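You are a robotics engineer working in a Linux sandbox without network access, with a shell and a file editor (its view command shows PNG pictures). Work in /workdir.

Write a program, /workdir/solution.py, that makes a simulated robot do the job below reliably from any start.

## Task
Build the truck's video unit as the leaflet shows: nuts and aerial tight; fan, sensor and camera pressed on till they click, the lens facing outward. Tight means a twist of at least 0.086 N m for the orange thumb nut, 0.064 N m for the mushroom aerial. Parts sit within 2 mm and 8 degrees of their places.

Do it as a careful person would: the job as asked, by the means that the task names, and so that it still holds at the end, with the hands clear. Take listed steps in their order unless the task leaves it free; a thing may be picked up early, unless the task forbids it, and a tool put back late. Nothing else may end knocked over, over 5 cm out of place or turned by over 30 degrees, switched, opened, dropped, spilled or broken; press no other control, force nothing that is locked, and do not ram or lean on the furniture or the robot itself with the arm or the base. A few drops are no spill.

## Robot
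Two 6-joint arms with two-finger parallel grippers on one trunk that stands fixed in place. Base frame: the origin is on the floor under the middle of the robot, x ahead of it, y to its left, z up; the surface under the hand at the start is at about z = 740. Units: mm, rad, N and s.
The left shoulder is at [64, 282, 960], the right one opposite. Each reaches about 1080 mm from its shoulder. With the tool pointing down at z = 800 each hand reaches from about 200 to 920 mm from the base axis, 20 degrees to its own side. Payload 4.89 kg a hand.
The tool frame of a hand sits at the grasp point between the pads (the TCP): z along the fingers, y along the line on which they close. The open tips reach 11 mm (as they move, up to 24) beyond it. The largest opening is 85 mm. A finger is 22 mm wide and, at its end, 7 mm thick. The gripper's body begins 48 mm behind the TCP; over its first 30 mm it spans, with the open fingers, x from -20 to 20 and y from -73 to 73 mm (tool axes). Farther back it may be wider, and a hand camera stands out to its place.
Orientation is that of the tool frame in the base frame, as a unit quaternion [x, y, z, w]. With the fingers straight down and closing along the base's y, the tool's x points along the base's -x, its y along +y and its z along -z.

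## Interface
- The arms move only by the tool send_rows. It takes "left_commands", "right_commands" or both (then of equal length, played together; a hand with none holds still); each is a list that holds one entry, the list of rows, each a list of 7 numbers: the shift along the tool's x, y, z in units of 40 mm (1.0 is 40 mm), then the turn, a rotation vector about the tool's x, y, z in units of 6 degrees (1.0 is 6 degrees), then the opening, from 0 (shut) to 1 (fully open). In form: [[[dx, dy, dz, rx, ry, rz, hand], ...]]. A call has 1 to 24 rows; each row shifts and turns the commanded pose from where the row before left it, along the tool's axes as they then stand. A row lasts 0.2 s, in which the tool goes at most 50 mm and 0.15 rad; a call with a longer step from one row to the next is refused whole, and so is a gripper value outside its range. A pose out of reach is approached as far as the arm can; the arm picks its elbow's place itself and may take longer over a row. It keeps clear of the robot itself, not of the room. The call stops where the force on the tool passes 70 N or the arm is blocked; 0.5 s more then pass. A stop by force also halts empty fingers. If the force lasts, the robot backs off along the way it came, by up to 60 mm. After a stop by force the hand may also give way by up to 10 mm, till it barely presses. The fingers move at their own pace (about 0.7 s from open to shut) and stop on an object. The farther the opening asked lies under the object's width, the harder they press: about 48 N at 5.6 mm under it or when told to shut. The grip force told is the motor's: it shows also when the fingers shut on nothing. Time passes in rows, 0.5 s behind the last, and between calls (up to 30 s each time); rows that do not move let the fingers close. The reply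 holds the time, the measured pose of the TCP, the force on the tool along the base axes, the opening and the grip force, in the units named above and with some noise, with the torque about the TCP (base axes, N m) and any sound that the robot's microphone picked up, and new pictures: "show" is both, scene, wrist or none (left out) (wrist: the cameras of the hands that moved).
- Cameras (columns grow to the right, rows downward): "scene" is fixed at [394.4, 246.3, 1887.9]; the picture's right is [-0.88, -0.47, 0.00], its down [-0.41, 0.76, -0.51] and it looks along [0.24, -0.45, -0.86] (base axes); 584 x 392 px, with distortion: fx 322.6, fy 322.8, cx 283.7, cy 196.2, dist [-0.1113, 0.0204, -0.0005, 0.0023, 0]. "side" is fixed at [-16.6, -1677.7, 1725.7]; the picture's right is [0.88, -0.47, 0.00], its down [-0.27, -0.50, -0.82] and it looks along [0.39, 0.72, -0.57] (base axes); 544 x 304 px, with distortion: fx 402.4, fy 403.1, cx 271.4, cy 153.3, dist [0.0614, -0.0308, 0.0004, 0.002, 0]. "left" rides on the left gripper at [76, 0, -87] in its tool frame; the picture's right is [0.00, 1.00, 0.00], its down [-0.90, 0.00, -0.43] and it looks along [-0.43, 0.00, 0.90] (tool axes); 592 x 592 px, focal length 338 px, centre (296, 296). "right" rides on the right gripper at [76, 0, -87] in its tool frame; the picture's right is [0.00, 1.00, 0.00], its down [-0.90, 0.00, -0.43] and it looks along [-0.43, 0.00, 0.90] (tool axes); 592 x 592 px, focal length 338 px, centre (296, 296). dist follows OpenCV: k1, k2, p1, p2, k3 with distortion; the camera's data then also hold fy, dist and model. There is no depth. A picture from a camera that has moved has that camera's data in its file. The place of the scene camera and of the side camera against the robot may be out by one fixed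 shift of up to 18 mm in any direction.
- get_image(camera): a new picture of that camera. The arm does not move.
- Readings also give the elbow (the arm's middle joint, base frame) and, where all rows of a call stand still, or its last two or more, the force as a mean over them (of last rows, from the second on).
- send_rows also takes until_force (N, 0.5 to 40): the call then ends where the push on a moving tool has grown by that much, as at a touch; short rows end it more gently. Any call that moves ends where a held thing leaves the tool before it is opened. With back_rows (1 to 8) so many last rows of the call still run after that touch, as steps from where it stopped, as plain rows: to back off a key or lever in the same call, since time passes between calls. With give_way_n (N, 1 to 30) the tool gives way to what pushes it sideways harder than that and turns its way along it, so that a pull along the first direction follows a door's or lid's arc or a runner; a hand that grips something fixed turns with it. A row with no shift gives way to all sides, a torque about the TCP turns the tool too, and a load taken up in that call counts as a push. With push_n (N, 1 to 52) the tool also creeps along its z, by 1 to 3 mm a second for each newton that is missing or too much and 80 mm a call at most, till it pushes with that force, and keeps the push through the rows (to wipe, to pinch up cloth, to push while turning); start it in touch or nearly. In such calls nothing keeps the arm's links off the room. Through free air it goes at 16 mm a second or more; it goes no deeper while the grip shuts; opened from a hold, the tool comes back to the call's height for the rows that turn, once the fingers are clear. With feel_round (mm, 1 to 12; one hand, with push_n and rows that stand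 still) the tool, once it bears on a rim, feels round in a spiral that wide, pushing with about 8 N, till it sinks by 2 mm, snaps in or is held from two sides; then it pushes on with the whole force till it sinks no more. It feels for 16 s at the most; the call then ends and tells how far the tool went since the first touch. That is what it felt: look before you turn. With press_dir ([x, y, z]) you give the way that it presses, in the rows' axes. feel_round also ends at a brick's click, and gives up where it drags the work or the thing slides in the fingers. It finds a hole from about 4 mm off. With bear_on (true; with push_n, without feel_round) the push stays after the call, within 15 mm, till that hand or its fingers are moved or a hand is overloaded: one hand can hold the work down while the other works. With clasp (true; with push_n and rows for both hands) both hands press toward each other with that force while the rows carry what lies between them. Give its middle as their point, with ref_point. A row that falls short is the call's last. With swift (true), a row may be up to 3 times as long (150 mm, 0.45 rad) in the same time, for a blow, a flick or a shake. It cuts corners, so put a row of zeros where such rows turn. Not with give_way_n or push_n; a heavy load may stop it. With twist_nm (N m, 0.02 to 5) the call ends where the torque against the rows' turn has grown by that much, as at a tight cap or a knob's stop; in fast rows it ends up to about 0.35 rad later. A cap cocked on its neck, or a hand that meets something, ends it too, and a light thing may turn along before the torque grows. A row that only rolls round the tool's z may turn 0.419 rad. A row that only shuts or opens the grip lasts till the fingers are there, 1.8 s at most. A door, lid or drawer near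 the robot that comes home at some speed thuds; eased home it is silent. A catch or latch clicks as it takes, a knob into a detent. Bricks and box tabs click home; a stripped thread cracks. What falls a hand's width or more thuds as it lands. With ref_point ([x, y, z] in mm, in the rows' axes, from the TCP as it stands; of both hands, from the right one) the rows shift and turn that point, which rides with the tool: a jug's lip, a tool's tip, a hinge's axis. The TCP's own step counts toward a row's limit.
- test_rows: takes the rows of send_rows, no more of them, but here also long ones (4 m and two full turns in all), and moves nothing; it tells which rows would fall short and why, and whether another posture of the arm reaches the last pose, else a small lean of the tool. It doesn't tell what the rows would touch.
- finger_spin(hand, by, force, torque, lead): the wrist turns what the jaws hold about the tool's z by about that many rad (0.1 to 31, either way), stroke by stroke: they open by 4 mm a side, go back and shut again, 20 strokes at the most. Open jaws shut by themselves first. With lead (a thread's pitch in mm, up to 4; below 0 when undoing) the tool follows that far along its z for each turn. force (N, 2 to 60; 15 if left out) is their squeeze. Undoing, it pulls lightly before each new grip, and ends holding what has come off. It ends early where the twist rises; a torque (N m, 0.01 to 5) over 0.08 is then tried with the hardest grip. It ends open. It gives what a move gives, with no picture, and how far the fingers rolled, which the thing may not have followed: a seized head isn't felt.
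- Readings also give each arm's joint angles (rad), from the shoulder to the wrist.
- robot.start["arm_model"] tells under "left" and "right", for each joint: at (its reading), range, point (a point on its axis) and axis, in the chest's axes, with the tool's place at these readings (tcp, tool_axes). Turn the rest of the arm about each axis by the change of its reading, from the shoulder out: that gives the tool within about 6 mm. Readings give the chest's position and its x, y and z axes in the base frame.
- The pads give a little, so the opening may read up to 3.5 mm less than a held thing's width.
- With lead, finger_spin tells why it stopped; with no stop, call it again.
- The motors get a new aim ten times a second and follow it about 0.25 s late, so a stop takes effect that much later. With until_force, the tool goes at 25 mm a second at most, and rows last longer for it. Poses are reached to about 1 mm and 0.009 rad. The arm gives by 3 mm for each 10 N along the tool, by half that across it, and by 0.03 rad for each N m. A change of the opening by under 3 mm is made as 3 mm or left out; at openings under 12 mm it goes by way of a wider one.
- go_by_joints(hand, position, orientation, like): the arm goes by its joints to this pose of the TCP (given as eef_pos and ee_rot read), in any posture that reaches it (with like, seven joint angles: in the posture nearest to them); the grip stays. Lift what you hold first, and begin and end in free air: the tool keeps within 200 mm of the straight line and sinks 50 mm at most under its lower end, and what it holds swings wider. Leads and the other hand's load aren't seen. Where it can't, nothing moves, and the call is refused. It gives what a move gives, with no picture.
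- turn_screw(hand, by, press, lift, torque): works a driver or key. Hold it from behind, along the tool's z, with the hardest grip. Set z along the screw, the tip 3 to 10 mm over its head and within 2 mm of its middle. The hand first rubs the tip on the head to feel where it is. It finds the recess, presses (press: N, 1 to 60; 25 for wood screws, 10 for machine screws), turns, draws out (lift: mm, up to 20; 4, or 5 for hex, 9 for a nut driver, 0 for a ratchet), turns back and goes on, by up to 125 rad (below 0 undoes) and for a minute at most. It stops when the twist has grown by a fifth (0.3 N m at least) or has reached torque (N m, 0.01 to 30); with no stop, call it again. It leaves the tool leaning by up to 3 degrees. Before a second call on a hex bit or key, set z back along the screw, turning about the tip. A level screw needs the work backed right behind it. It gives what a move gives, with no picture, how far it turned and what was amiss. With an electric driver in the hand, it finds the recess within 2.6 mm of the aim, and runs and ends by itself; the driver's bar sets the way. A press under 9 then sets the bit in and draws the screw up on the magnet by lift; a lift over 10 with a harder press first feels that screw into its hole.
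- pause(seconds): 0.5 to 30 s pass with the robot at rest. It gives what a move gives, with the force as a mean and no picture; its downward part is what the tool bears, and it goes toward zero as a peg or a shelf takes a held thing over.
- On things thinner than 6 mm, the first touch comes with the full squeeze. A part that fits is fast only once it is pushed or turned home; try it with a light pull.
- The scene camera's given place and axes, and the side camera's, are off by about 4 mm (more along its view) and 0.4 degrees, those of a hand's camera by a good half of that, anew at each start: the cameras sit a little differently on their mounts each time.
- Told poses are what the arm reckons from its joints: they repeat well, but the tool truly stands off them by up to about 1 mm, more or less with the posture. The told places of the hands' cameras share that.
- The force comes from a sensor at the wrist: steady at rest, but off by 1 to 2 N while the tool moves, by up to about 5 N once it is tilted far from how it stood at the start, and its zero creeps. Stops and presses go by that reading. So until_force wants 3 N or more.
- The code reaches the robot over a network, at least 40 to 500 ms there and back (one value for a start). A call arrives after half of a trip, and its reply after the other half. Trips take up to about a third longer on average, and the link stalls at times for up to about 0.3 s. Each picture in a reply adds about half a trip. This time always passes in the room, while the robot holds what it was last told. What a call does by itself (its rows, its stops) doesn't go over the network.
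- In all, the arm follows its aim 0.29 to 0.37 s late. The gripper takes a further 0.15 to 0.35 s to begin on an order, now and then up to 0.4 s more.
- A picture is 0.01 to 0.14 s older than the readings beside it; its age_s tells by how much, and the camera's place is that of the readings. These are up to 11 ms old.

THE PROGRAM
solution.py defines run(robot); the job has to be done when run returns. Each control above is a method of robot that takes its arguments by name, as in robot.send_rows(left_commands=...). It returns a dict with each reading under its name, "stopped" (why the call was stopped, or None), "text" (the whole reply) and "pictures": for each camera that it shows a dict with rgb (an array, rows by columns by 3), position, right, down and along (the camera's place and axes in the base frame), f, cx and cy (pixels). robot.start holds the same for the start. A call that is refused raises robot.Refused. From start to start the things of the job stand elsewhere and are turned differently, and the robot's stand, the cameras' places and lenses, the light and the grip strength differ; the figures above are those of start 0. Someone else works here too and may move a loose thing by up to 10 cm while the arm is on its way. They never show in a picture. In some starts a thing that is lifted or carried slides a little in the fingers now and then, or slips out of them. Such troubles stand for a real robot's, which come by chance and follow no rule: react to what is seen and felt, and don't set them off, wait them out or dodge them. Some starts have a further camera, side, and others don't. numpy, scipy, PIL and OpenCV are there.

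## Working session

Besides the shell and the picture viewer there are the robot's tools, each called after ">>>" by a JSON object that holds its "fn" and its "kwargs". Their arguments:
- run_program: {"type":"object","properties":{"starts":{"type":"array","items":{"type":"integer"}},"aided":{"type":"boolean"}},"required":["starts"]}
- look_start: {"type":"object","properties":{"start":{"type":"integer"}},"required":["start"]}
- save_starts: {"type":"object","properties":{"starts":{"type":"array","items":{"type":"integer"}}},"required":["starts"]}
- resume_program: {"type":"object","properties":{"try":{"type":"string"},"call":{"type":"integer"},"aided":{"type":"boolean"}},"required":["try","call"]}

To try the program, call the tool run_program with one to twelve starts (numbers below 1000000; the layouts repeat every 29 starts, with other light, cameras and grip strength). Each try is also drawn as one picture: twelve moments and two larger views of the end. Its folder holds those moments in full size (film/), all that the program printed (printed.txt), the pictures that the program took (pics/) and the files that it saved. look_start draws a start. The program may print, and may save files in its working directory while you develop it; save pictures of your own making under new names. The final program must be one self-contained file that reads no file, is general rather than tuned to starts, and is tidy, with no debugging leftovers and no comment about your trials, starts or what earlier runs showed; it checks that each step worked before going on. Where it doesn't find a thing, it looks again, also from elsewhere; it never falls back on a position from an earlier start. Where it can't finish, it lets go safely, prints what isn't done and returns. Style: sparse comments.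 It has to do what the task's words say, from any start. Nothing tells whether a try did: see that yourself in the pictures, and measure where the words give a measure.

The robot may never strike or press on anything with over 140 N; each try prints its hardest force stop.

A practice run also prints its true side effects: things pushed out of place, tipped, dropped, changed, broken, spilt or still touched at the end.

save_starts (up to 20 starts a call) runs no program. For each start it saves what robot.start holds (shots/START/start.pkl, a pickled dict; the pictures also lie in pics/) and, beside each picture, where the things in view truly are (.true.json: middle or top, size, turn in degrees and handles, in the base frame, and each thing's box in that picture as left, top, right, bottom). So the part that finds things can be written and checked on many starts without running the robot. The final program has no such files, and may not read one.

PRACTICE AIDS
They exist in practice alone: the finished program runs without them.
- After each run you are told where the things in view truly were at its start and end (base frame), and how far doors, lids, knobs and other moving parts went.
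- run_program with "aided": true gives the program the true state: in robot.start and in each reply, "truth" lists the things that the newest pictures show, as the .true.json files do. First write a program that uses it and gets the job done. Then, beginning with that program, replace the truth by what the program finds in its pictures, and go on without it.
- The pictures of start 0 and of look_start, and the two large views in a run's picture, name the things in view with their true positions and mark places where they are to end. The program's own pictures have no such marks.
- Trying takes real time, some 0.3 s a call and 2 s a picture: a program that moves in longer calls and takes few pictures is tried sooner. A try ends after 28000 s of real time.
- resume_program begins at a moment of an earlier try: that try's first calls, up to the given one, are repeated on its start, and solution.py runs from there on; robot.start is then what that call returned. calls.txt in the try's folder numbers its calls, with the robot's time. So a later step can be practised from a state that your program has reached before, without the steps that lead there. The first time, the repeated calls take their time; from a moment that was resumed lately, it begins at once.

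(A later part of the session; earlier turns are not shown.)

```bash
cd /workdir && ls && wc -l p1_vision.py p2_arm.py p3_job.py dev.py && cat p1_vision.py
```

```text
build.sh
cal.pkl
collect.py
core.py
crop.py
dev.py
ds.py
dv.py
lg.sh
lib0.py
mont.py
p1_vision.py
p2_arm.py
p3_job.py
pics
runs
shots
solution.py
start0
t.py
t2.py
v
vis0.py
  558 p1_vision.py
  239 p2_arm.py
  372 p3_job.py
  112 dev.py
 1281 total
"""Builds the truck's video unit: finds the parts with the hand cameras, stacks them on the mount, tightens and presses them."""
from collections import namedtuple

import cv2
import numpy as np
from scipy.spatial.transform import Rotation

cv2.setNumThreads(1)

EX, EY, EZ = np.eye(3)
DOWN = np.diag([-1., 1., -1.])
TABLE_Z = 740.
BOARD = np.array([500., 224., 6.])
PLATE = np.array([156., 64., 5.])
LENS = np.array([76., 0., -87.])


# ---------------------------------------------------------------- geometry

def rot(v):
    return cv2.Rodrigues(np.asarray(v, float))[0]


def rotvec(R):
    return Rotation.from_matrix(R).as_rotvec()


def nearest_rotation(matrix):
    u, _, v = np.linalg.svd(matrix)
    return u @ v


def about(axis, degrees):
    return rot(axis * np.radians(degrees))


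def unit(v):
    return v / max(np.linalg.norm(v), 1e-9)


def angle(a, b):
    return np.degrees(np.arccos(np.clip(unit(a) @ unit(b), -1, 1)))


def swing(a, b):
    """The least rotation that takes direction a to direction b."""
    return about(unit(np.cross(a, b)), angle(a, b))


def heading(v):
    return np.degrees(np.arctan2(v[1], v[0]))


class Pose:
    def __init__(self, R, t):
        self.R, self.t = np.array(R, float), np.array(t, float)

    def __call__(self, points):
        return np.asarray(points, float) @ self.R.T + self.t

    def __mul__(self, other):
        return Pose(self.R @ other.R, self(other.t))

    def inv(self):
        return Pose(self.R.T, -self.R.T @ self.t)

    def shifted(self, v):
        return Pose(self.R, self.t + v)

    def turned(self, R, pivot):
        return Pose(R @ self.R, pivot + R @ (self.t - pivot))


def ring(r, z, x=0., y=0., n=28):
    a = np.arange(n) * 2 * np.pi / n
    return np.c_[x + r * np.cos(a), y + r * np.sin(a), np.full(n, z)]


def lathe(*profile, x=0., y=0.):
    return np.vstack([ring(r * 1.004, z, x, y) for r, z in profile])


def box(xs, ys, zs):
    return np.array([(x, y, z) for x in xs for y in ys for z in zs], float)


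def slab(lx, ly, r, *zs):
    corner = ring(r, 0, n=12)
    flat = np.vstack([corner + [sx * (lx / 2 - r), sy * (ly / 2 - r), 0] for sx in (-1, 1) for sy in (-1, 1)])
    flat = flat[cv2.convexHull(flat[:, :2].astype(np.float32), returnPoints=False)[:, 0]]
    return np.vstack([flat + z * EZ for z in zs])


def tip_z(opening):
    """How far the finger tips reach beyond the TCP."""
    return np.sqrt(57.5 ** 2 - (opening / 2 - 5.5) ** 2) - 33.2


def hand_hulls(opening):
    w, t = opening / 2, tip_z(opening)
    elbow = 62 + .13 * opening
    finger = [box((-11, 11), (w, w + 7), (t - 38, t)),
              box((-8, 8), (w + 5, w + 12.5), (t - 40, t - 6)),
              np.vstack([box((-15, 15), (w, w + 13), [t - 36]), box((-19, 19), (.3 * w, 24), [-80])]),
              np.vstack([box((-14, 14), (w + 5, w + 29), [t - 42]), box((-19, 19), (24, elbow), (-57 - .25 * opening, -80))])]
    return finger + [h * [1, -1, 1] for h in finger] + [box((-19, 19), (-40, 40), (-46, -80))]


# ---------------------------------------------------------------- the parts, each from convex pieces, origin under its middle

Piece = namedtuple('Piece', 'points colour facing', defaults=[None])
STUDS = [(-20, -20), (20, 20), (-20, 20), (20, -20)]


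def bores(r, *zs):
    return [Piece(ring(r, z), 'hole', EZ if z else -EZ) for z in zs]


def circuit(colour, block, top):
    eyes = [Piece(ring(4.5, 2, x, y), 'gold', EZ) for x, y in STUDS]
    return [Piece(slab(52, 52, 3, 0, 2), colour), Piece(box((-block, block), (-block, block), (2, top)), None)] + eyes


def camera_pieces():
    body = box((-10, 10), (-12, 12), (0, 28))
    lens = lathe((6.75, 10), (6.75, 19.5))[:, [2, 1, 0]] * [-1, 1, 1] + 18 * EZ
    faces = [Piece(body[body @ n > 0], 'crease', n) for n in (EZ, EY, -EY)]
    return [Piece(body, 'white'), Piece(lens, 'jet')] + faces


SHAPES = {
    'grommet': [Piece(lathe((5.75, 0), (5.75, 10)), 'red')] + bores(2.15, 0, 10),
    'standoff': [Piece(lathe((5, 0), (5, 14)), 'brass')] + bores(2.2, 0, 14),
    'nut': [Piece(lathe((8, 3), (8, 20)), 'orange'), Piece(lathe((5.25, 0), (5.25, 3)), 'orange')] + bores(2.2, 0, 20),
    'aerial': [Piece(lathe((7, 48), (11, 51.5), (11, 63.5), (7.5, 67)), 'red'), Piece(lathe((4, 10), (4, 48)), 'black'),
               Piece(lathe((7, 0), (7, 10)), 'brass')],
    'green board': circuit('green', 9, 13),
    'purple board': circuit('purple', 12, 12),
    'fan': [Piece(lathe((16, 0), (16, 11)), 'black'), Piece(ring(16, 11), 'crease', EZ)],
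    'sensor': [Piece(lathe((12, 6), (12, 9), (10, 12), (5, 14)), 'brass'), Piece(lathe((12, 0), (12, 6)), 'black')],
    'camera': camera_pieces(),
    'plate': [Piece(slab(*PLATE[:2], 4, 0), 'blue', EZ)],
}
HEIGHT = {kind: max(p.points[:, 2].max() for p in pieces) for kind, pieces in SHAPES.items()}


class Part:
    def __init__(self, kind, pose, score=0.):
        self.kind, self.pose, self.score = kind, pose, score

    @property
    def middle(self):
        return self.pose(EZ * HEIGHT[self.kind] / 2)

    @property
    def axis(self):
        return self.pose.R[:, 2]

    def hulls(self):
        return [self.pose(p.points) for p in SHAPES[self.kind] if p.facing is None]

    def lowest(self):
        return min(h[:, 2].min() for h in self.hulls())


# ---------------------------------------------------------------- pictures

COLOURS = ['red', 'orange', 'brass', 'green', 'purple', 'blue', 'black', 'jet', 'white', 'wood']


def tones(rgb, wood):
    """Two log colour ratios and the log brightness, each against the wooden board."""
    r, g, b = np.moveaxis(np.log(np.maximum(rgb, 0) + np.float32(4)), -1, 0)
    return r - g - wood[0], g - b - wood[1], g - wood[2]


def likeness(colour, a, b, light):
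    least = np.minimum
    margin = {
        'red': lambda: least(a - .4, .6 * (a - .25) - b),
        'orange': lambda: least(least(a - .16 - .13 * b, .5 * (b - .45 * (a - .05))), a - .2),
        'brass': lambda: least(least(.6 * (b - .2 + np.clip(light - .3, 0, .3)), .2 + .14 * b - a), a + .2),
        'gold': lambda: least(a + .22, b + .25),
        'green': lambda: least(-.3 - a, b + .22),
        'purple': lambda: least(-.52 - b, a + .22),
        'blue': lambda: least(least(-.25 - a, -.22 - b), .3 * (light + 1.3)),
        'black': lambda: least(.3 * (-.75 - light), .2 - np.maximum(abs(a + .1), .7 * abs(b + .25))),
        'jet': lambda: .3 * (-1.25 - light - np.maximum(a, 0)),
        'white': lambda: least(.3 * (light + .9), .14 - np.maximum(abs(a + .13), abs(b + .25))),
        'wood': lambda: least(.11 - abs(a - .02), .16 - abs(b - .02)),
    }[colour]()
    return np.clip(.5 + 8 * margin, 0, 1)


class Eye:
    """What is known of one hand camera: its offset on its mount and the board's colour in it."""

    def __init__(self):
        self.offset = np.zeros(6)
        self.wood = np.float32([.18, .36, 4.85])


class View:
    def __init__(self, picture, eye, tool, opening):
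        self.rgb = cv2.GaussianBlur(np.asarray(picture['rgb']), (0, 0), .6)
        self.eye, self.tool, self.opening, self.f = eye, tool, opening, picture['f']
        self.centre = np.array([picture['cx'], picture['cy']]) - .5
        self.told = Pose(nearest_rotation(np.c_[picture['right'], picture['down'], picture['along']]), picture['position'])
        self.bits = self.bare = None
        self.aim()

    def aim(self):
        self.pose = self.told * Pose(rot(self.eye.offset[3:]), self.eye.offset[:3])
        hidden = self.cover([self.tool(h) for h in hand_hulls(self.opening)], 2)
        hidden[:3] = hidden[-3:] = hidden[:, :3] = hidden[:, -3:] = 1
        self.hidden = hidden

    def project(self, points):
        d = (points - self.pose.t) @ self.pose.R
        return self.centre + self.f * d[..., :2] / np.maximum(d[..., 2:], 5)

    def depth(self, point):
        return (point - self.pose.t) @ self.pose.R[:, 2]

    def at_height(self, pixels, z):
        p = (np.asarray(pixels, float) - self.centre) / self.f
        ray = np.concatenate([p, np.ones_like(p[..., :1])], -1) @ self.pose.R.T
        return self.pose.t + ray * ((z - self.pose.t[2]) / np.minimum(ray[..., 2:], -1e-3))

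    def cover(self, hulls, grow=0):
        mask = np.zeros(self.rgb.shape[:2], np.uint8)
        for h in hulls:
            cv2.fillConvexPoly(mask, cv2.convexHull(np.int32(np.round(self.project(h) * 8))), 1, shift=3)
        return cv2.dilate(mask, np.ones((2 * grow + 1,) * 2, np.uint8))

    def sees(self, pixels):
        p = np.clip(np.round(pixels).astype(int), 0, np.array(self.hidden.shape[::-1]) - 1)
        return self.hidden[p[..., 1], p[..., 0]] == 0

    def share(self, colour, points):
        """The share of the points in sight that fall on that colour."""
        pixels = self.project(points)
        p = np.round(pixels[self.sees(pixels)]).astype(int)
        return self.mask(colour, (p[:, 1], p[:, 0])).sum() / max(len(p), 1)

    def sample(self, pixels):
        p = np.float32(pixels)
        return np.float32(cv2.remap(self.rgb, p[..., 0], p[..., 1], cv2.INTER_CUBIC, borderMode=cv2.BORDER_REPLICATE))

    def mask(self, colour, where=np.s_[:]):
        if self.bits is None:
            all_tones = tones(np.float32(self.rgb), self.eye.wood)
            self.bits = sum(np.uint16(likeness(c, *all_tones) > .5) << i for i, c in enumerate(COLOURS))
        return self.bits[where] & (1 << COLOURS.index(colour)) > 0

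    def rate(self, points, normals):
        """Pixels moved along the normals for each millimetre that the points move."""
        d = (points - self.pose.t) @ self.pose.R
        return (np.c_[normals, -(normals * d[:, :2]).sum(1) / d[:, 2]] * (self.f / d[:, 2:])) @ self.pose.R.T


# ---------------------------------------------------------------- fitting shapes to edges

def in_front(piece, other, eye):
    apart = piece.points.mean(0) - other.points.mean(0)
    k = np.argmax(abs(apart))
    return np.sign(apart[k]) * eye[k] > (np.sign(apart[k]) * piece.points[:, k]).min()


def outline(pieces, pose, view):
    """Yields each piece with the points and picture normals of its visible outline."""
    eye = pose.inv()(view.pose.t)
    shown = []
    for piece in pieces:
        if piece.facing is not None and unit(eye - piece.points.mean(0)) @ piece.facing < .25:
            continue
        points = pose(piece.points)
        pixels = view.project(points)
        order = cv2.convexHull(np.float32(pixels), returnPoints=False)[:, 0]
        points, pixels = points[order], pixels[order]
        edge = np.roll(pixels, -1, 0) - pixels
        length = np.hypot(*edge.T) + 1e-9
        shown.append((piece, points, pixels, length, edge[:, ::-1] * [1, -1] / length[:, None]))
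    for piece, points, _, length, normals in shown:
        if piece.colour is None:
            continue
        ends = np.cumsum(length)
        count = int(np.clip(ends[-1] / 2.5, 12, 48 + ends[-1] / 12))
        s = (np.arange(count) + .5) * ends[-1] / count
        k = np.searchsorted(ends, s)
        back = ((ends[k] - s) / length[k])[:, None]
        spots = points[k] * back + points[(k + 1) % len(points)] * (1 - back)
        pixels = view.project(spots)
        keep = view.sees(pixels)
        for other, _, corners, _, sides in shown:
            if other is piece or other.facing is not None or (piece.facing is not None and other is pieces[0]):
                continue
            if other.colour == piece.colour or not in_front(piece, other, eye):
                keep &= (pixels @ sides.T - (corners * sides).sum(1)).max(1) > .8
        if keep.any():
            yield piece, spots[keep], normals[k][keep]


def edges(view, colour, spots, normals, span):
    """How far along each normal the colour's edge lies, in pixels, and how clear it is."""
    steps = np.arange(-span - 3, span + 3.1, .5)
    rgb = view.sample(view.project(spots)[:, None] + normals[:, None] * steps[:, None])
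    a, b, light = tones(rgb, view.eye.wood)
    slope = np.linalg.norm(rgb[:, 6:-4] - rgb[:, 4:-6], axis=2) / np.sqrt(rgb[:, 5:-5].mean(2) + 20)
    here, before, after = slope[:, 1:-1], slope[:, :-2], slope[:, 2:]

    def inside(v):
        return (v[:, 1:-11] + v[:, 3:-9]) / 2

    def outside(v):
        return (v[:, 9:-3] + v[:, 11:-1]) / 2

    if colour == 'hole':
        bright = np.log(rgb.max(2) + 4)
        step = np.clip((outside(bright) - inside(bright)) * 3, 0, 1)
    elif colour == 'crease':
        step = np.full(here.shape, .5)
    else:
        like = likeness(colour, a, b, light)
        step = inside(like) * (1 - (.3 if colour == 'white' else .9) * outside(like))
    clear = (.03 + step) * here / (here + 1) * ((here >= before) & (here > after))
    best = (clear * np.sqrt(here) * np.exp(-.5 * (steps[6:-6] / span) ** 2)).argmax(1)
    pick = np.arange(len(best)), best
    bend = np.minimum(before[pick] - 2 * here[pick] + after[pick], -1e-6)
    return steps[6:-6][best] + np.clip(.25 * (before[pick] - after[pick]) / bend, -.3, .3), clear[pick]


def matches(kind, pose, view, span):
    """Outline points, their picture rates, edge offsets, weights, and which of them bound a solid."""
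    rows = []
    for piece, spots, normals in outline(SHAPES[kind], pose, view):
        offset, weight = edges(view, piece.colour, spots, normals, span)
        rate = view.rate(spots, normals)
        if kind == 'plate':
            weight *= rate[:, 2] > -.1  # where its side shows, the edge is double
        rows.append((spots, rate, offset, weight, np.full(len(spots), piece.colour not in ('hole', 'crease', 'gold'))))
    return [np.concatenate(c) for c in zip(*rows)]


def fit(kind, pose, views, shift=(8, 8, 4), turn=(25, 25, 25), axes=np.eye(3), spans=(6, 4, 3, 2, 2)):
    """Draws a shape onto its edges in the views; shift (mm) and turn (degrees) say how freely along the given axes."""
    frame = np.kron(np.eye(2), axes)
    prior = np.zeros((7, 7))
    prior[:6, :6] = frame @ np.diag(1 / np.r_[shift, np.radians(turn)] ** 2) @ frame.T
    prior[6, 6] = 1 / .15 ** 2
    part, total = Part(kind, pose), np.zeros(7)
    for span in spans:
        found = [m for m in (matches(kind, part.pose, v, span) for v in views) if m]
        if not found:
            return Part(kind, pose)
        spots, rate, offset, weight, solid = (np.concatenate(c) for c in zip(*found))
        J = np.c_[rate, np.cross(spots - part.middle, rate), solid]
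        offset, step = offset - solid * total[6], np.zeros(7)
        for scale in (.7 * span, .4 * span, .25 * span):
            w = weight / (1 + ((offset - J @ step) / scale) ** 2) ** 2
            step = np.linalg.solve((J.T * w) @ J + prior, (J.T * w) @ offset - prior @ total)
        total += step
        part.pose = part.pose.turned(rot(step[3:6]), part.middle).shifted(step[:3])
        part.score = (weight * np.exp(-.5 * ((offset - J @ step) / .6) ** 2)).sum() / (len(weight) + 8)
    return part


# ---------------------------------------------------------------- finding the parts

# kind: the colour that gives it away, that patch's least and greatest area (mm2), and how many there are
CLUES = {
    'green board': ('green', 1000, 3600, 1), 'purple board': ('purple', 1000, 3600, 1), 'aerial': ('red', 220, 700, 1),
    'fan': ('black', 500, 1700, 1), 'sensor': ('brass', 270, 750, 1), 'camera': ('jet', 30, 330, 1),
    'nut': ('orange', 130, 520, 2), 'grommet': ('red', 55, 280, 4), 'standoff': ('brass', 35, 260, 4),
}
LYING = about(EY, 90)


def patches(view, mask, z):
    """The middle, area and long direction of each patch of a mask, as if it lay at height z."""
    mask = cv2.morphologyEx(np.uint8(mask), cv2.MORPH_OPEN, np.ones((3, 3), np.uint8))
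    mask = cv2.morphologyEx(mask, cv2.MORPH_CLOSE, np.ones((3, 3), np.uint8))
    for contour in cv2.findContours(mask, cv2.RETR_EXTERNAL, cv2.CHAIN_APPROX_SIMPLE)[0]:
        pixels = cv2.convexHull(contour)[:, 0]
        flat = np.float32(view.at_height(pixels, z)[:, :2])
        middle, size, yaw = cv2.minAreaRect(flat)
        yield np.r_[middle, z], cv2.contourArea(flat), yaw + 90 * (size[1] > size[0])


def guesses(kind, view, spot, yaw):
    """Poses in which a part at rest could show its telling colour at that spot of the view."""
    def put(R, anchor):
        part = Part(kind, Pose(R, -R @ np.array(anchor, float)))
        return part.pose.shifted(view.at_height(view.project(spot), TABLE_Z + 3 - part.lowest()))

    middle = EZ * HEIGHT[kind] / 2
    if 'board' in kind:
        return [put(about(EZ, yaw), (0, 0, 2))]
    if kind in ('fan', 'sensor'):
        return [put(np.eye(3), 1.3 * middle)]
    if kind == 'camera':
        leans = [np.eye(3)] + [about(axis, a) for axis in (EX, EY) for a in (-45, -22, 22, 45)] + [LYING]
        return [put(about(EZ, a) @ lean, (-15, 0, 18)) for a in range(0, 360, 15) for lean in leans]
    if kind == 'aerial':
        return [put(about(EZ, a) @ about(EY, 86), (0, 0, 57)) for a in range(0, 360, 6)]
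    turns = range(0, 360 if kind == 'nut' else 180, 45)
    return [put(np.eye(3), middle)] + [put(about(EZ, a) @ LYING, middle) for a in turns] + [put(DOWN, middle)] * (kind == 'nut')


def colour_match(kind, pose, views):
    """How well the pieces' places in the views coincide with patches of their colours, from 0 to 1."""
    solids = [p for p in SHAPES[kind] if p.facing is None]
    both, either = np.zeros((2, len(solids)))
    for view in views:
        eye = pose.inv()(view.pose.t)
        pixels = [view.project(pose(p.points)) for p in solids]
        every = np.vstack(pixels)
        low = np.clip(every.min(0) - 4, 0, None).astype(int)
        window = np.s_[low[1]:max(int(every[:, 1].max()) + 5, 0), low[0]:max(int(every[:, 0].max()) + 5, 0)]
        seen = view.hidden[window] == 0
        if not seen.any():
            continue
        label = np.zeros(seen.shape, np.uint8)
        for i in sorted(range(len(solids)), key=lambda i: sum(in_front(solids[i], o, eye) for o in solids if o is not solids[i])):
            cv2.fillConvexPoly(label, cv2.convexHull(np.int32(pixels[i] - low + .5)), i + 1)
        for i, piece in enumerate(solids):
            if piece.colour:
                mine = np.isin(label, [k + 1 for k, p in enumerate(solids) if p.colour == piece.colour]) & seen
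                shown = view.mask(piece.colour, window) & seen
                both[i] += (mine & shown).sum()
                either[i] += (mine | shown & (piece.colour != 'white')).sum()
    return np.mean((both / np.maximum(either, 1))[[p.colour is not None for p in solids]])


def fit_best(kind, poses, views):
    """The best of the fits that start from these poses; its score joins edges and colours."""
    def rated(part):
        part.score *= colour_match(kind, part.pose, views) ** .5
        return part

    if len(poses) > 12:
        match = np.array([colour_match(kind, p, views) for p in poses])
        poses = [poses[i] for i in np.argsort(-match)[:24 if kind == 'camera' else 2] if match[i] > .3] or poses[:1]
    spans = (12, 9, 6, 4) if kind == 'camera' else (7, 5, 3)
    tries = sorted((rated(fit(kind, p, views, shift=(8, 8, 6), spans=spans)) for p in poses), key=lambda p: -p.score)
    return max((rated(fit(kind, p.pose, views, spans=(4, 3, 2, 2))) for p in tries[:3]), key=lambda p: p.score)


def best_views(views, spot, count=3):
    around = spot + ring(9, 0, n=6)
    usable = [v for v in views if v.sees(v.project(around)).sum() >= 4]
    return sorted(usable, key=lambda v: np.linalg.norm(v.pose.t - spot) + 40 * (~v.sees(v.project(around))).sum())[:count]


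def find_parts(views, wanted, known, least_score=.2):
    """All loose parts that the views show at spots for which wanted(spot) holds; known hulls are passed over."""
    taken = [v.cover(known, 2) | v.hidden for v in views]
    parts = []
    for kind, (colour, smallest, largest, _) in CLUES.items():
        tried = []
        while True:
            spots = [(v, spot, yaw) for v, used in zip(views, taken)
                     for spot, area, yaw in patches(v, v.mask(colour) & (used == 0), TABLE_Z + (21 if kind == 'camera' else 11))
                     if smallest < area < largest and wanted(spot) and all(np.linalg.norm(spot - t) > 4 for t in tried)]
            if not spots:
                break
            view, spot, yaw = min(spots, key=lambda s: np.linalg.norm(s[1] - s[0].pose.t))
            tried.append(spot)
            near = best_views(views, spot)
            if not near:
                continue
            part = fit_best(kind, guesses(kind, view, spot, yaw), near)
            if part.score > least_score and TABLE_Z - 4 < part.lowest() < TABLE_Z + 16:
                if 'board' in kind:
                    square_up(part, near)
                parts.append(part)
                for v, used in zip(views, taken):
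                    used |= v.cover(part.hulls(), 2)
    for view, used in zip(views, taken):
        view.bare = (view.mask('wood') | view.mask('white') | (used > 0)) & (view.hidden == 0)
    return parts


def square_up(part, views):
    """Turns a board's frame so that the heat sink's fins run along its y, or the coil's print along its x."""
    s = np.arange(-8, 8.1, .25)
    top = part.pose(box(s, s, [HEIGHT[part.kind]])).reshape(len(s), len(s), 3)
    lead = 0
    for view in views:
        grey = view.sample(view.project(top)).mean(2)
        grey /= grey.mean()
        if part.kind == 'purple board':
            lead += np.diff(grey, axis=0).var() - np.diff(grey, axis=1).var()
        else:
            ink = np.maximum(grey - 1.15 * np.median(grey), 0)
            lead += np.cov(s, aweights=ink.sum(1) + 1e-6) - np.cov(s, aweights=ink.sum(0) + 1e-6)
    if lead < 0:
        part.pose = part.pose * Pose(about(EZ, 90), np.zeros(3))


# ---------------------------------------------------------------- the mount; its x points to the rear, its origin is on the plate

JACK = (62, 17)
PINS = [(*STUDS[0], 40), (*STUDS[1], 40), (*STUDS[2], 33.3), (*STUDS[3], 33.3), (-58, -6, 8), (-58, 6, 8), (58, -17, 7.5)]
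FITTINGS = [lathe((1.8, 0), (1.8, h), x=x, y=y) for x, y, h in PINS] + [lathe((6, 0), (6, 12), x=JACK[0], y=JACK[1])]
PEGS = [(side * x, -75, 3) for side in (-1, 1) for x in (95, 135, 175, 215)] + [(205, 70, 5)]
FIXTURE = ([slab(*BOARD[:2], 6, -11, -5), slab(*PLATE[:2], 4, -5, 0)] + [lathe((2, -5), (2, h), x=x, y=y) for x, y, h in PEGS]
           + [box((sx * 64, sx * 84.5), (sy * 18, sy * 38.5), (-5, 1)) for sx in (-1, 1) for sy in (-1, 1)])


def find_mount(view):
    """The blue plate that has the board all round it, or None."""
    z = TABLE_Z + BOARD[2] + PLATE[2]
    around = np.vstack([box(np.linspace(-70, 70, 12), (-50, 50), [-5]), box((-97, 97), np.linspace(-30, 30, 5), [-5])])
    for spot, area, yaw in patches(view, view.mask('blue') & (view.hidden == 0), z):
        pose = Pose(about(EZ, yaw), spot)
        if .75 < area / (PLATE[0] * PLATE[1]) < 1.3 and view.share('wood', pose(around)) > .6:
            return fit('plate', pose, [view], shift=(8, 8, 2), turn=(.01, .01, 10), spans=(8, 5, 3)).pose


def learn_wood(eye, mount, views):
    points = mount(box(np.arange(-120, 121, 4), np.r_[-100:-45:4, 48:102:4], [-5]))
    seen = np.vstack([v.sample(v.project(points)[None])[0][v.sees(v.project(points))] for v in views])
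    eye.wood = np.median(tones(seen, np.zeros(3)), 1).astype(np.float32)
    for view in views:
        view.bits = None


def calibrate(eye, mount, views):
    """Solves for the plate's pose and the camera's offset on the hand together; returns the plate's pose."""
    sigma = np.r_[20, 20, 5, .2, [2.5] * 3, [.004] * 3, .3, [.25] * 3 * len(views)]
    total = np.zeros(len(sigma))
    for span in (12, 9, 6, 4, 3, 2, 2):
        rows = []
        for i, view in enumerate(views):
            found = matches('plate', mount, view, span)
            if found:
                spots, rate, offset, weight, _ = found
                J = np.zeros((len(spots), len(sigma)))
                J[:, :3] = J[:, 11 + 3 * i:14 + 3 * i] = rate
                J[:, 3] = np.cross(spots - mount.t, rate)[:, 2]
                J[:, 4:7] = -rate @ view.pose.R
                J[:, 7:10] = -np.cross(spots - view.pose.t, rate) @ view.pose.R
                J[:, 10] = 1
                rows.append((J, offset - J[:, 10:] @ total[10:], weight))
        J, offset, weight = (np.concatenate(c) for c in zip(*rows))
        step = np.zeros(len(sigma))
        for scale in (span, .5 * span, .25 * span):
            w = weight / (1 + ((offset - J @ step) / scale) ** 2) ** 2
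            step = np.linalg.solve((J.T * w) @ J + np.diag(sigma ** -2), (J.T * w) @ offset - total / sigma ** 2)
        total += step
        mount = mount.turned(rot(EZ * step[3]), mount.t).shifted(step[:3])
        eye.offset = eye.offset + step[4:10]
        for view in views:
            view.aim()
    jack = ring(3.5, 4, *JACK)
    ends = [mount, mount * Pose(about(EZ, 180), np.zeros(3))]
    return max(ends, key=lambda m: sum(v.share('brass', m(jack)) for v in views))
```

```bash
cd /workdir && cat p2_arm.py
```

```text
# ---------------------------------------------------------------- the arms

class Trouble(Exception):
    """A step went wrong in a way that a fresh look may mend."""


class Arm:
    def __init__(self, robot, side):
        self.robot, self.side, self.sign, self.eye = robot, side, 1 if side == 'left' else -1, Eye()
        model = robot.start['arm_model'][side]
        chest = Pose(np.transpose(robot.start['chest axes']), robot.start['chest position'])
        self.used = np.any(model['axis'], axis=1)
        self.zero, self.limits = np.array(model['at'])[self.used], np.array(model['range'])[self.used]
        self.pivots, self.axes = chest(model['point'])[self.used], (model['axis'] @ chest.R.T)[self.used]
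        self.tool_at_zero = chest * Pose(nearest_rotation(np.transpose(model['tool_axes'])), model['tcp'])
        self.read(robot.start)
        self.aim, self.grip = self.pose, min(self.opening, 85)

    def read(self, reply):
        def value(name):
            return np.array(reply[f'{self.side}_{name}'], float)

        self.pose = Pose(Rotation.from_quat(value('ee_rot')).as_matrix(), value('eef_pos'))
        self.opening, self.force, self.joints = float(value('opening')), value('contact_force'), value('joint angles')[self.used]
        self.reply = reply
        return reply

    def forward(self, joints):
        link, pivots, axes = Pose(np.eye(3), np.zeros(3)), [], []
        for pivot, axis, turn in zip(self.pivots, self.axes, joints - self.zero):
            pivots.append(link(pivot))
            axes.append(link.R @ axis)
            R = rot(unit(axis) * turn)
            link = link * Pose(R, pivot - R @ pivot)
        return link * self.tool_at_zero, np.array(pivots), np.array(axes)

    def solve(self, pose):
        """Joint angles for the pose in the present posture, with some room to the limits and the table, or None."""
        joints = self.zero.copy()
        joints[5] += np.radians(heading(self.tool_at_zero.R.T @ pose.R[:, 0]))
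        stretched = 0
        for _ in range(25):
            tool, pivots, axes = self.forward(joints)
            error = np.r_[pose.t - tool.t, 300 * rotvec(pose.R @ tool.R.T)]
            if np.linalg.norm(error) < .5:
                joints[5] = (joints[5] + np.pi) % (2 * np.pi) - np.pi
                room = np.minimum(joints - self.limits[:, 0], self.limits[:, 1] - joints)
                return joints if room.min() > .12 and pivots[:, 2].min() > TABLE_Z + 100 else None
            J = np.vstack([np.cross(axes, tool.t - pivots).T, 300 * axes.T])
            step = np.linalg.solve(J.T @ J + 20 * np.eye(6), J.T @ error)
            joints += step * min(1, .5 / abs(step).max())
            stretched += joints[2] < .1
            joints[2] = max(joints[2], .1)
            if stretched > 2:
                return None

    def within_reach(self, pose):
        """The pose, drawn toward the shoulder as far as needed."""
        inward = unit((self.pivots[0] - pose.t) * [1, 1, 0])
        return next((p for p in (pose.shifted(inward * d) for d in range(0, 200, 8)) if self.solve(p) is not None), pose)

    def rows(self, target, pace):
        start = self.aim
        tilt = rotvec(swing(start.R[:, 2], target.R[:, 2]))
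        roll = np.radians(heading(start.R.T @ rot(-tilt) @ target.R[:, 0]))
        if abs(roll) > .1 and (goal := self.solve(target)) is not None:
            roll += 2 * np.pi * np.round((goal[5] - self.joints[5] - roll) / (2 * np.pi))
        way = target.t - start.t
        count = int(np.ceil(max(np.linalg.norm(way) / pace, (np.linalg.norm(tilt) + abs(roll)) / .145, 1)))
        turns = [rot(tilt * s) @ start.R @ rot(EZ * roll * s) for s in np.linspace(0, 1, count + 1)]
        return [np.r_[a.T @ way / count / 40, rotvec(a.T @ b) / np.radians(6), self.grip / 85].tolist() for a, b in zip(turns, turns[1:])]

    def send(self, rows, **options):
        return self.read(self.robot.send_rows(**{f'{self.side}_commands': [rows]}, **options))

    def move(self, target, opening=None, pace=45, until=None):
        """Goes straight to the target; with until (N) it may end at a touch, and tells whether it did."""
        self.grip = self.grip if opening is None else min(opening, 85)
        rows = self.rows(target, pace)
        for i in range(0, len(rows), 24):
            stopped = self.send(rows[i:i + 24], **({'until_force': until} if until else {}))['stopped']
            if stopped:
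                self.aim = self.pose
                if until:
                    return True
                raise Trouble(f'the {self.side} arm was stopped: {stopped}')
        self.aim = target if np.linalg.norm(self.pose.t - target.t) < 5 else self.pose
        return False

    def lower(self, depth, until):
        return self.move(self.aim.shifted(-EZ * depth), pace=4, until=until)

    def rise(self, height):
        self.move(self.aim.shifted(EZ * height), pace=20)

    def settle(self, target, point=np.zeros(3), within=.35):
        """Goes to the target and trims until that point of the tool is in its place."""
        self.move(target)
        for _ in range(6):
            miss = target(point) - self.pose(point)
            if np.hypot(*miss[:2]) < within and abs(miss[2]) < 1:
                break
            self.move(self.aim.shifted(.9 * miss))

    def jaws(self, opening):
        self.grip = min(opening, 85)
        self.send([[0.] * 6 + [self.grip / 85]])

    def act(self, reply):
        """Takes in the reply of a call that moved the arm by its own feel."""
        self.read(reply)
        self.aim = self.pose
        return reply

    def look(self):
        self.read(self.robot.pause(seconds=.5))
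        return View(self.robot.get_image(camera=self.side)['pictures'][self.side], self.eye, self.pose, self.opening)


# ---------------------------------------------------------------- room for the hand

def hand_points(shut, opened):
    """Points on the hand's lower outside while it closes from one opening to the other."""
    w, far, t = shut / 2 + .5, opened / 2, tip_z(shut)
    half = np.vstack([box(np.linspace(-11, 11, 7), np.linspace(w, far + 7, 4), [t]),
                      box((-11, 11), (w, far + 7), t - np.array([6, 13, 21, 30])),
                      box((-8, 0, 8), [far + 12.5], (t - 6, t - 22)),
                      box((-15, 0, 15), far + np.array([2, 15, 30]), [t - 40]),
                      box((-19, 19), (20, 42, 62 + .13 * opened), [-57]),
                      box((-56, 60, 84), [20], [-80]), [[94, 20, -101]]])
    return np.vstack([half, half * [1, -1, 1], ring(38, -100, n=8), ring(50, -180, n=8)])


class Room:
    """Heights of the known things on a millimetre grid, and what the pictures tell of anything else."""

    def __init__(self, mount, hulls, views):
        self.mount, self.views, self.origin = mount, views, mount.t[:2] - 500
        self.table = mount.t[2] - PLATE[2] - BOARD[2]
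        heights = np.full((1000, 1000), self.table, np.float32)
        for h in sorted(hulls, key=lambda h: h[:, 2].max()):
            cv2.fillConvexPoly(heights, cv2.convexHull(np.int32((h[:, :2] - self.origin) * 8)), float(h[:, 2].max()), shift=3)
        self.heights = [cv2.dilate(heights, cv2.getStructuringElement(cv2.MORPH_ELLIPSE, (n, n))) for n in (3, 9)]

    def height(self, points, wide=False):
        cell = np.clip(np.round(points[..., :2] - self.origin), 0, 999).astype(int)
        return self.heights[wide][cell[..., 1], cell[..., 0]]

    def gap(self, points, wide=False):
        return (points[..., 2] - self.height(points, wide)).min(-1)

    def risk(self, points):
        """How far the points stray into what no picture has shown empty, or toward the leaflet behind the board."""
        up = points[..., 2] - self.table
        shown = np.zeros(up.shape, bool)
        for view in self.views:
            pixels = np.clip(view.project(points), 0, len(view.bare) - 1).astype(int)
            shown |= view.bare[pixels[..., 1], pixels[..., 0]]
        beyond_board = (abs(self.mount.inv()(points)[..., :2]) > BOARD[:2] / 2).any(-1)
        doubt = (~shown & beyond_board) * np.interp(up, (30, 50, 110, 140), (1, .4, .2, 0))
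        return doubt.sum(-1) + np.maximum(points[..., 0] - self.mount.t[0] - 150 - .45 * up, 0).max(-1) / 2


# ---------------------------------------------------------------- grasps

# width between the pads, the closing axes, the points that the pads should cover, and how low on the part the tips may go
Grip = namedtuple('Grip', 'width axes contact floor')
Grasp = namedtuple('Grasp', 'pose grip axis cost')
AROUND = ring(1, 0, n=36)
SPARE = 7  # how much wider than a part the jaws open


def side_grip(width, low, high, floor):
    return Grip(width, AROUND, box([0], [0], np.linspace(low, high, 6)), floor)


def end_grip(length):
    return Grip(length, [EZ, -EZ], ring(3.5, length / 2, n=6), None)


def block_grips(width, high):
    return [Grip(width, [EY, -EY], box((-6, 6), [0], (6, high)), 4), Grip(width, [EX, -EX], box([0], (-6, 6), (6, high)), 4)]


GRIPS = {
    'grommet': [side_grip(11.5, 3, 9, 1.3), end_grip(10)],
    'standoff': [side_grip(10, 5, 13, 2.5), end_grip(14)],
    'nut': [side_grip(16, 5, 19, 12.5), end_grip(20)],
    'aerial': [side_grip(22, 52, 63, 49), side_grip(8, 22, 32, None)],
    'fan': [side_grip(32, 4, 10, 1.5)],
    'sensor': [side_grip(24, 3.5, 8, 1.3)],
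    'camera': [Grip(24, [EY, -EY], box((-6, 6), [0], (12, 24)), 6)],
    'green board': block_grips(18, 11),
    'purple board': block_grips(24, 11),
}


def tool_axes(closing, pointing):
    pointing = unit(pointing - closing * (closing @ pointing))
    return np.c_[np.cross(closing, pointing), closing, pointing]


def plan_grasp(arm, part, room, shun, leans=(0, 8, -8, 16, -16, 28, -28)):
    """The best way for this arm to take the part, or None; shun holds closing directions that have failed."""
    upright = angle(part.axis, EZ) < 50
    options = []
    for grip in GRIPS[part.kind]:
        contact = part.pose(grip.contact)
        points, tip = hand_points(grip.width, grip.width + SPARE), tip_z(grip.width)
        for axis in grip.axes:
            closing = part.pose.R @ axis
            if abs(closing[2]) > .62:
                continue
            square = [tool_axes(closing, -part.axis)] if upright and grip.floor else []
            for R in square + [about(closing, lean) @ tool_axes(closing, -EZ) for lean in leans]:
                proper = bool(square) and angle(R[:, 2], -part.axis) < 1
                for aside in (0, 6, -6):
                    depth = (contact @ R[:, 2]).max() - contact.mean(0) @ R[:, 2] + min(.45 * grip.width + 2, 7)
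                    pose = Pose(R, contact.mean(0) + R @ [aside, 0, depth - tip])
                    if square or 'board' in part.kind:
                        low = part.pose.inv()(pose(points[:28]))[:, 2].min()
                        pose = pose.shifted(R[:, 2] * min(low - grip.floor, 0))
                    for _ in range(2):
                        pose = pose.shifted(-R[:, 2] * max(1.1 - room.gap(pose(points)), 0) / -R[2, 2])
                    local = pose.inv()(contact)
                    cover = np.clip(np.minimum(tip - local[:, 2], 11.5 - abs(local[:, 0])) / 2.5, 0, 1).mean()
                    cover = min(cover * (2.2 if part.kind == 'nut' and upright else 1), 1)
                    if cover > .3 and room.gap(pose(points)) > .5:
                        cost = (25 * (1 - cover) + .12 * angle(R[:, 2], -EZ) + .5 * abs(aside) + 6 * (grip.floor is None)
                                + 7 * (upright and not (proper and aside == 0)) - .6 * min(room.gap(pose(points), wide=True), 0)
                                + .015 * angle(R[:, 0], -EX) + sum(10 * abs(closing @ s) ** 4 for s in shun))
                        options.append((Grasp(pose, grip, axis, cost), pose(points)))
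    if not options:
        return None
    risks = room.risk(np.array([p for _, p in options]))
    ranked = sorted((g._replace(cost=g.cost + r) for (g, _), r in zip(options, risks)), key=lambda g: g.cost)
    return next((g for g in ranked if arm.solve(g.pose) is not None), None)
```

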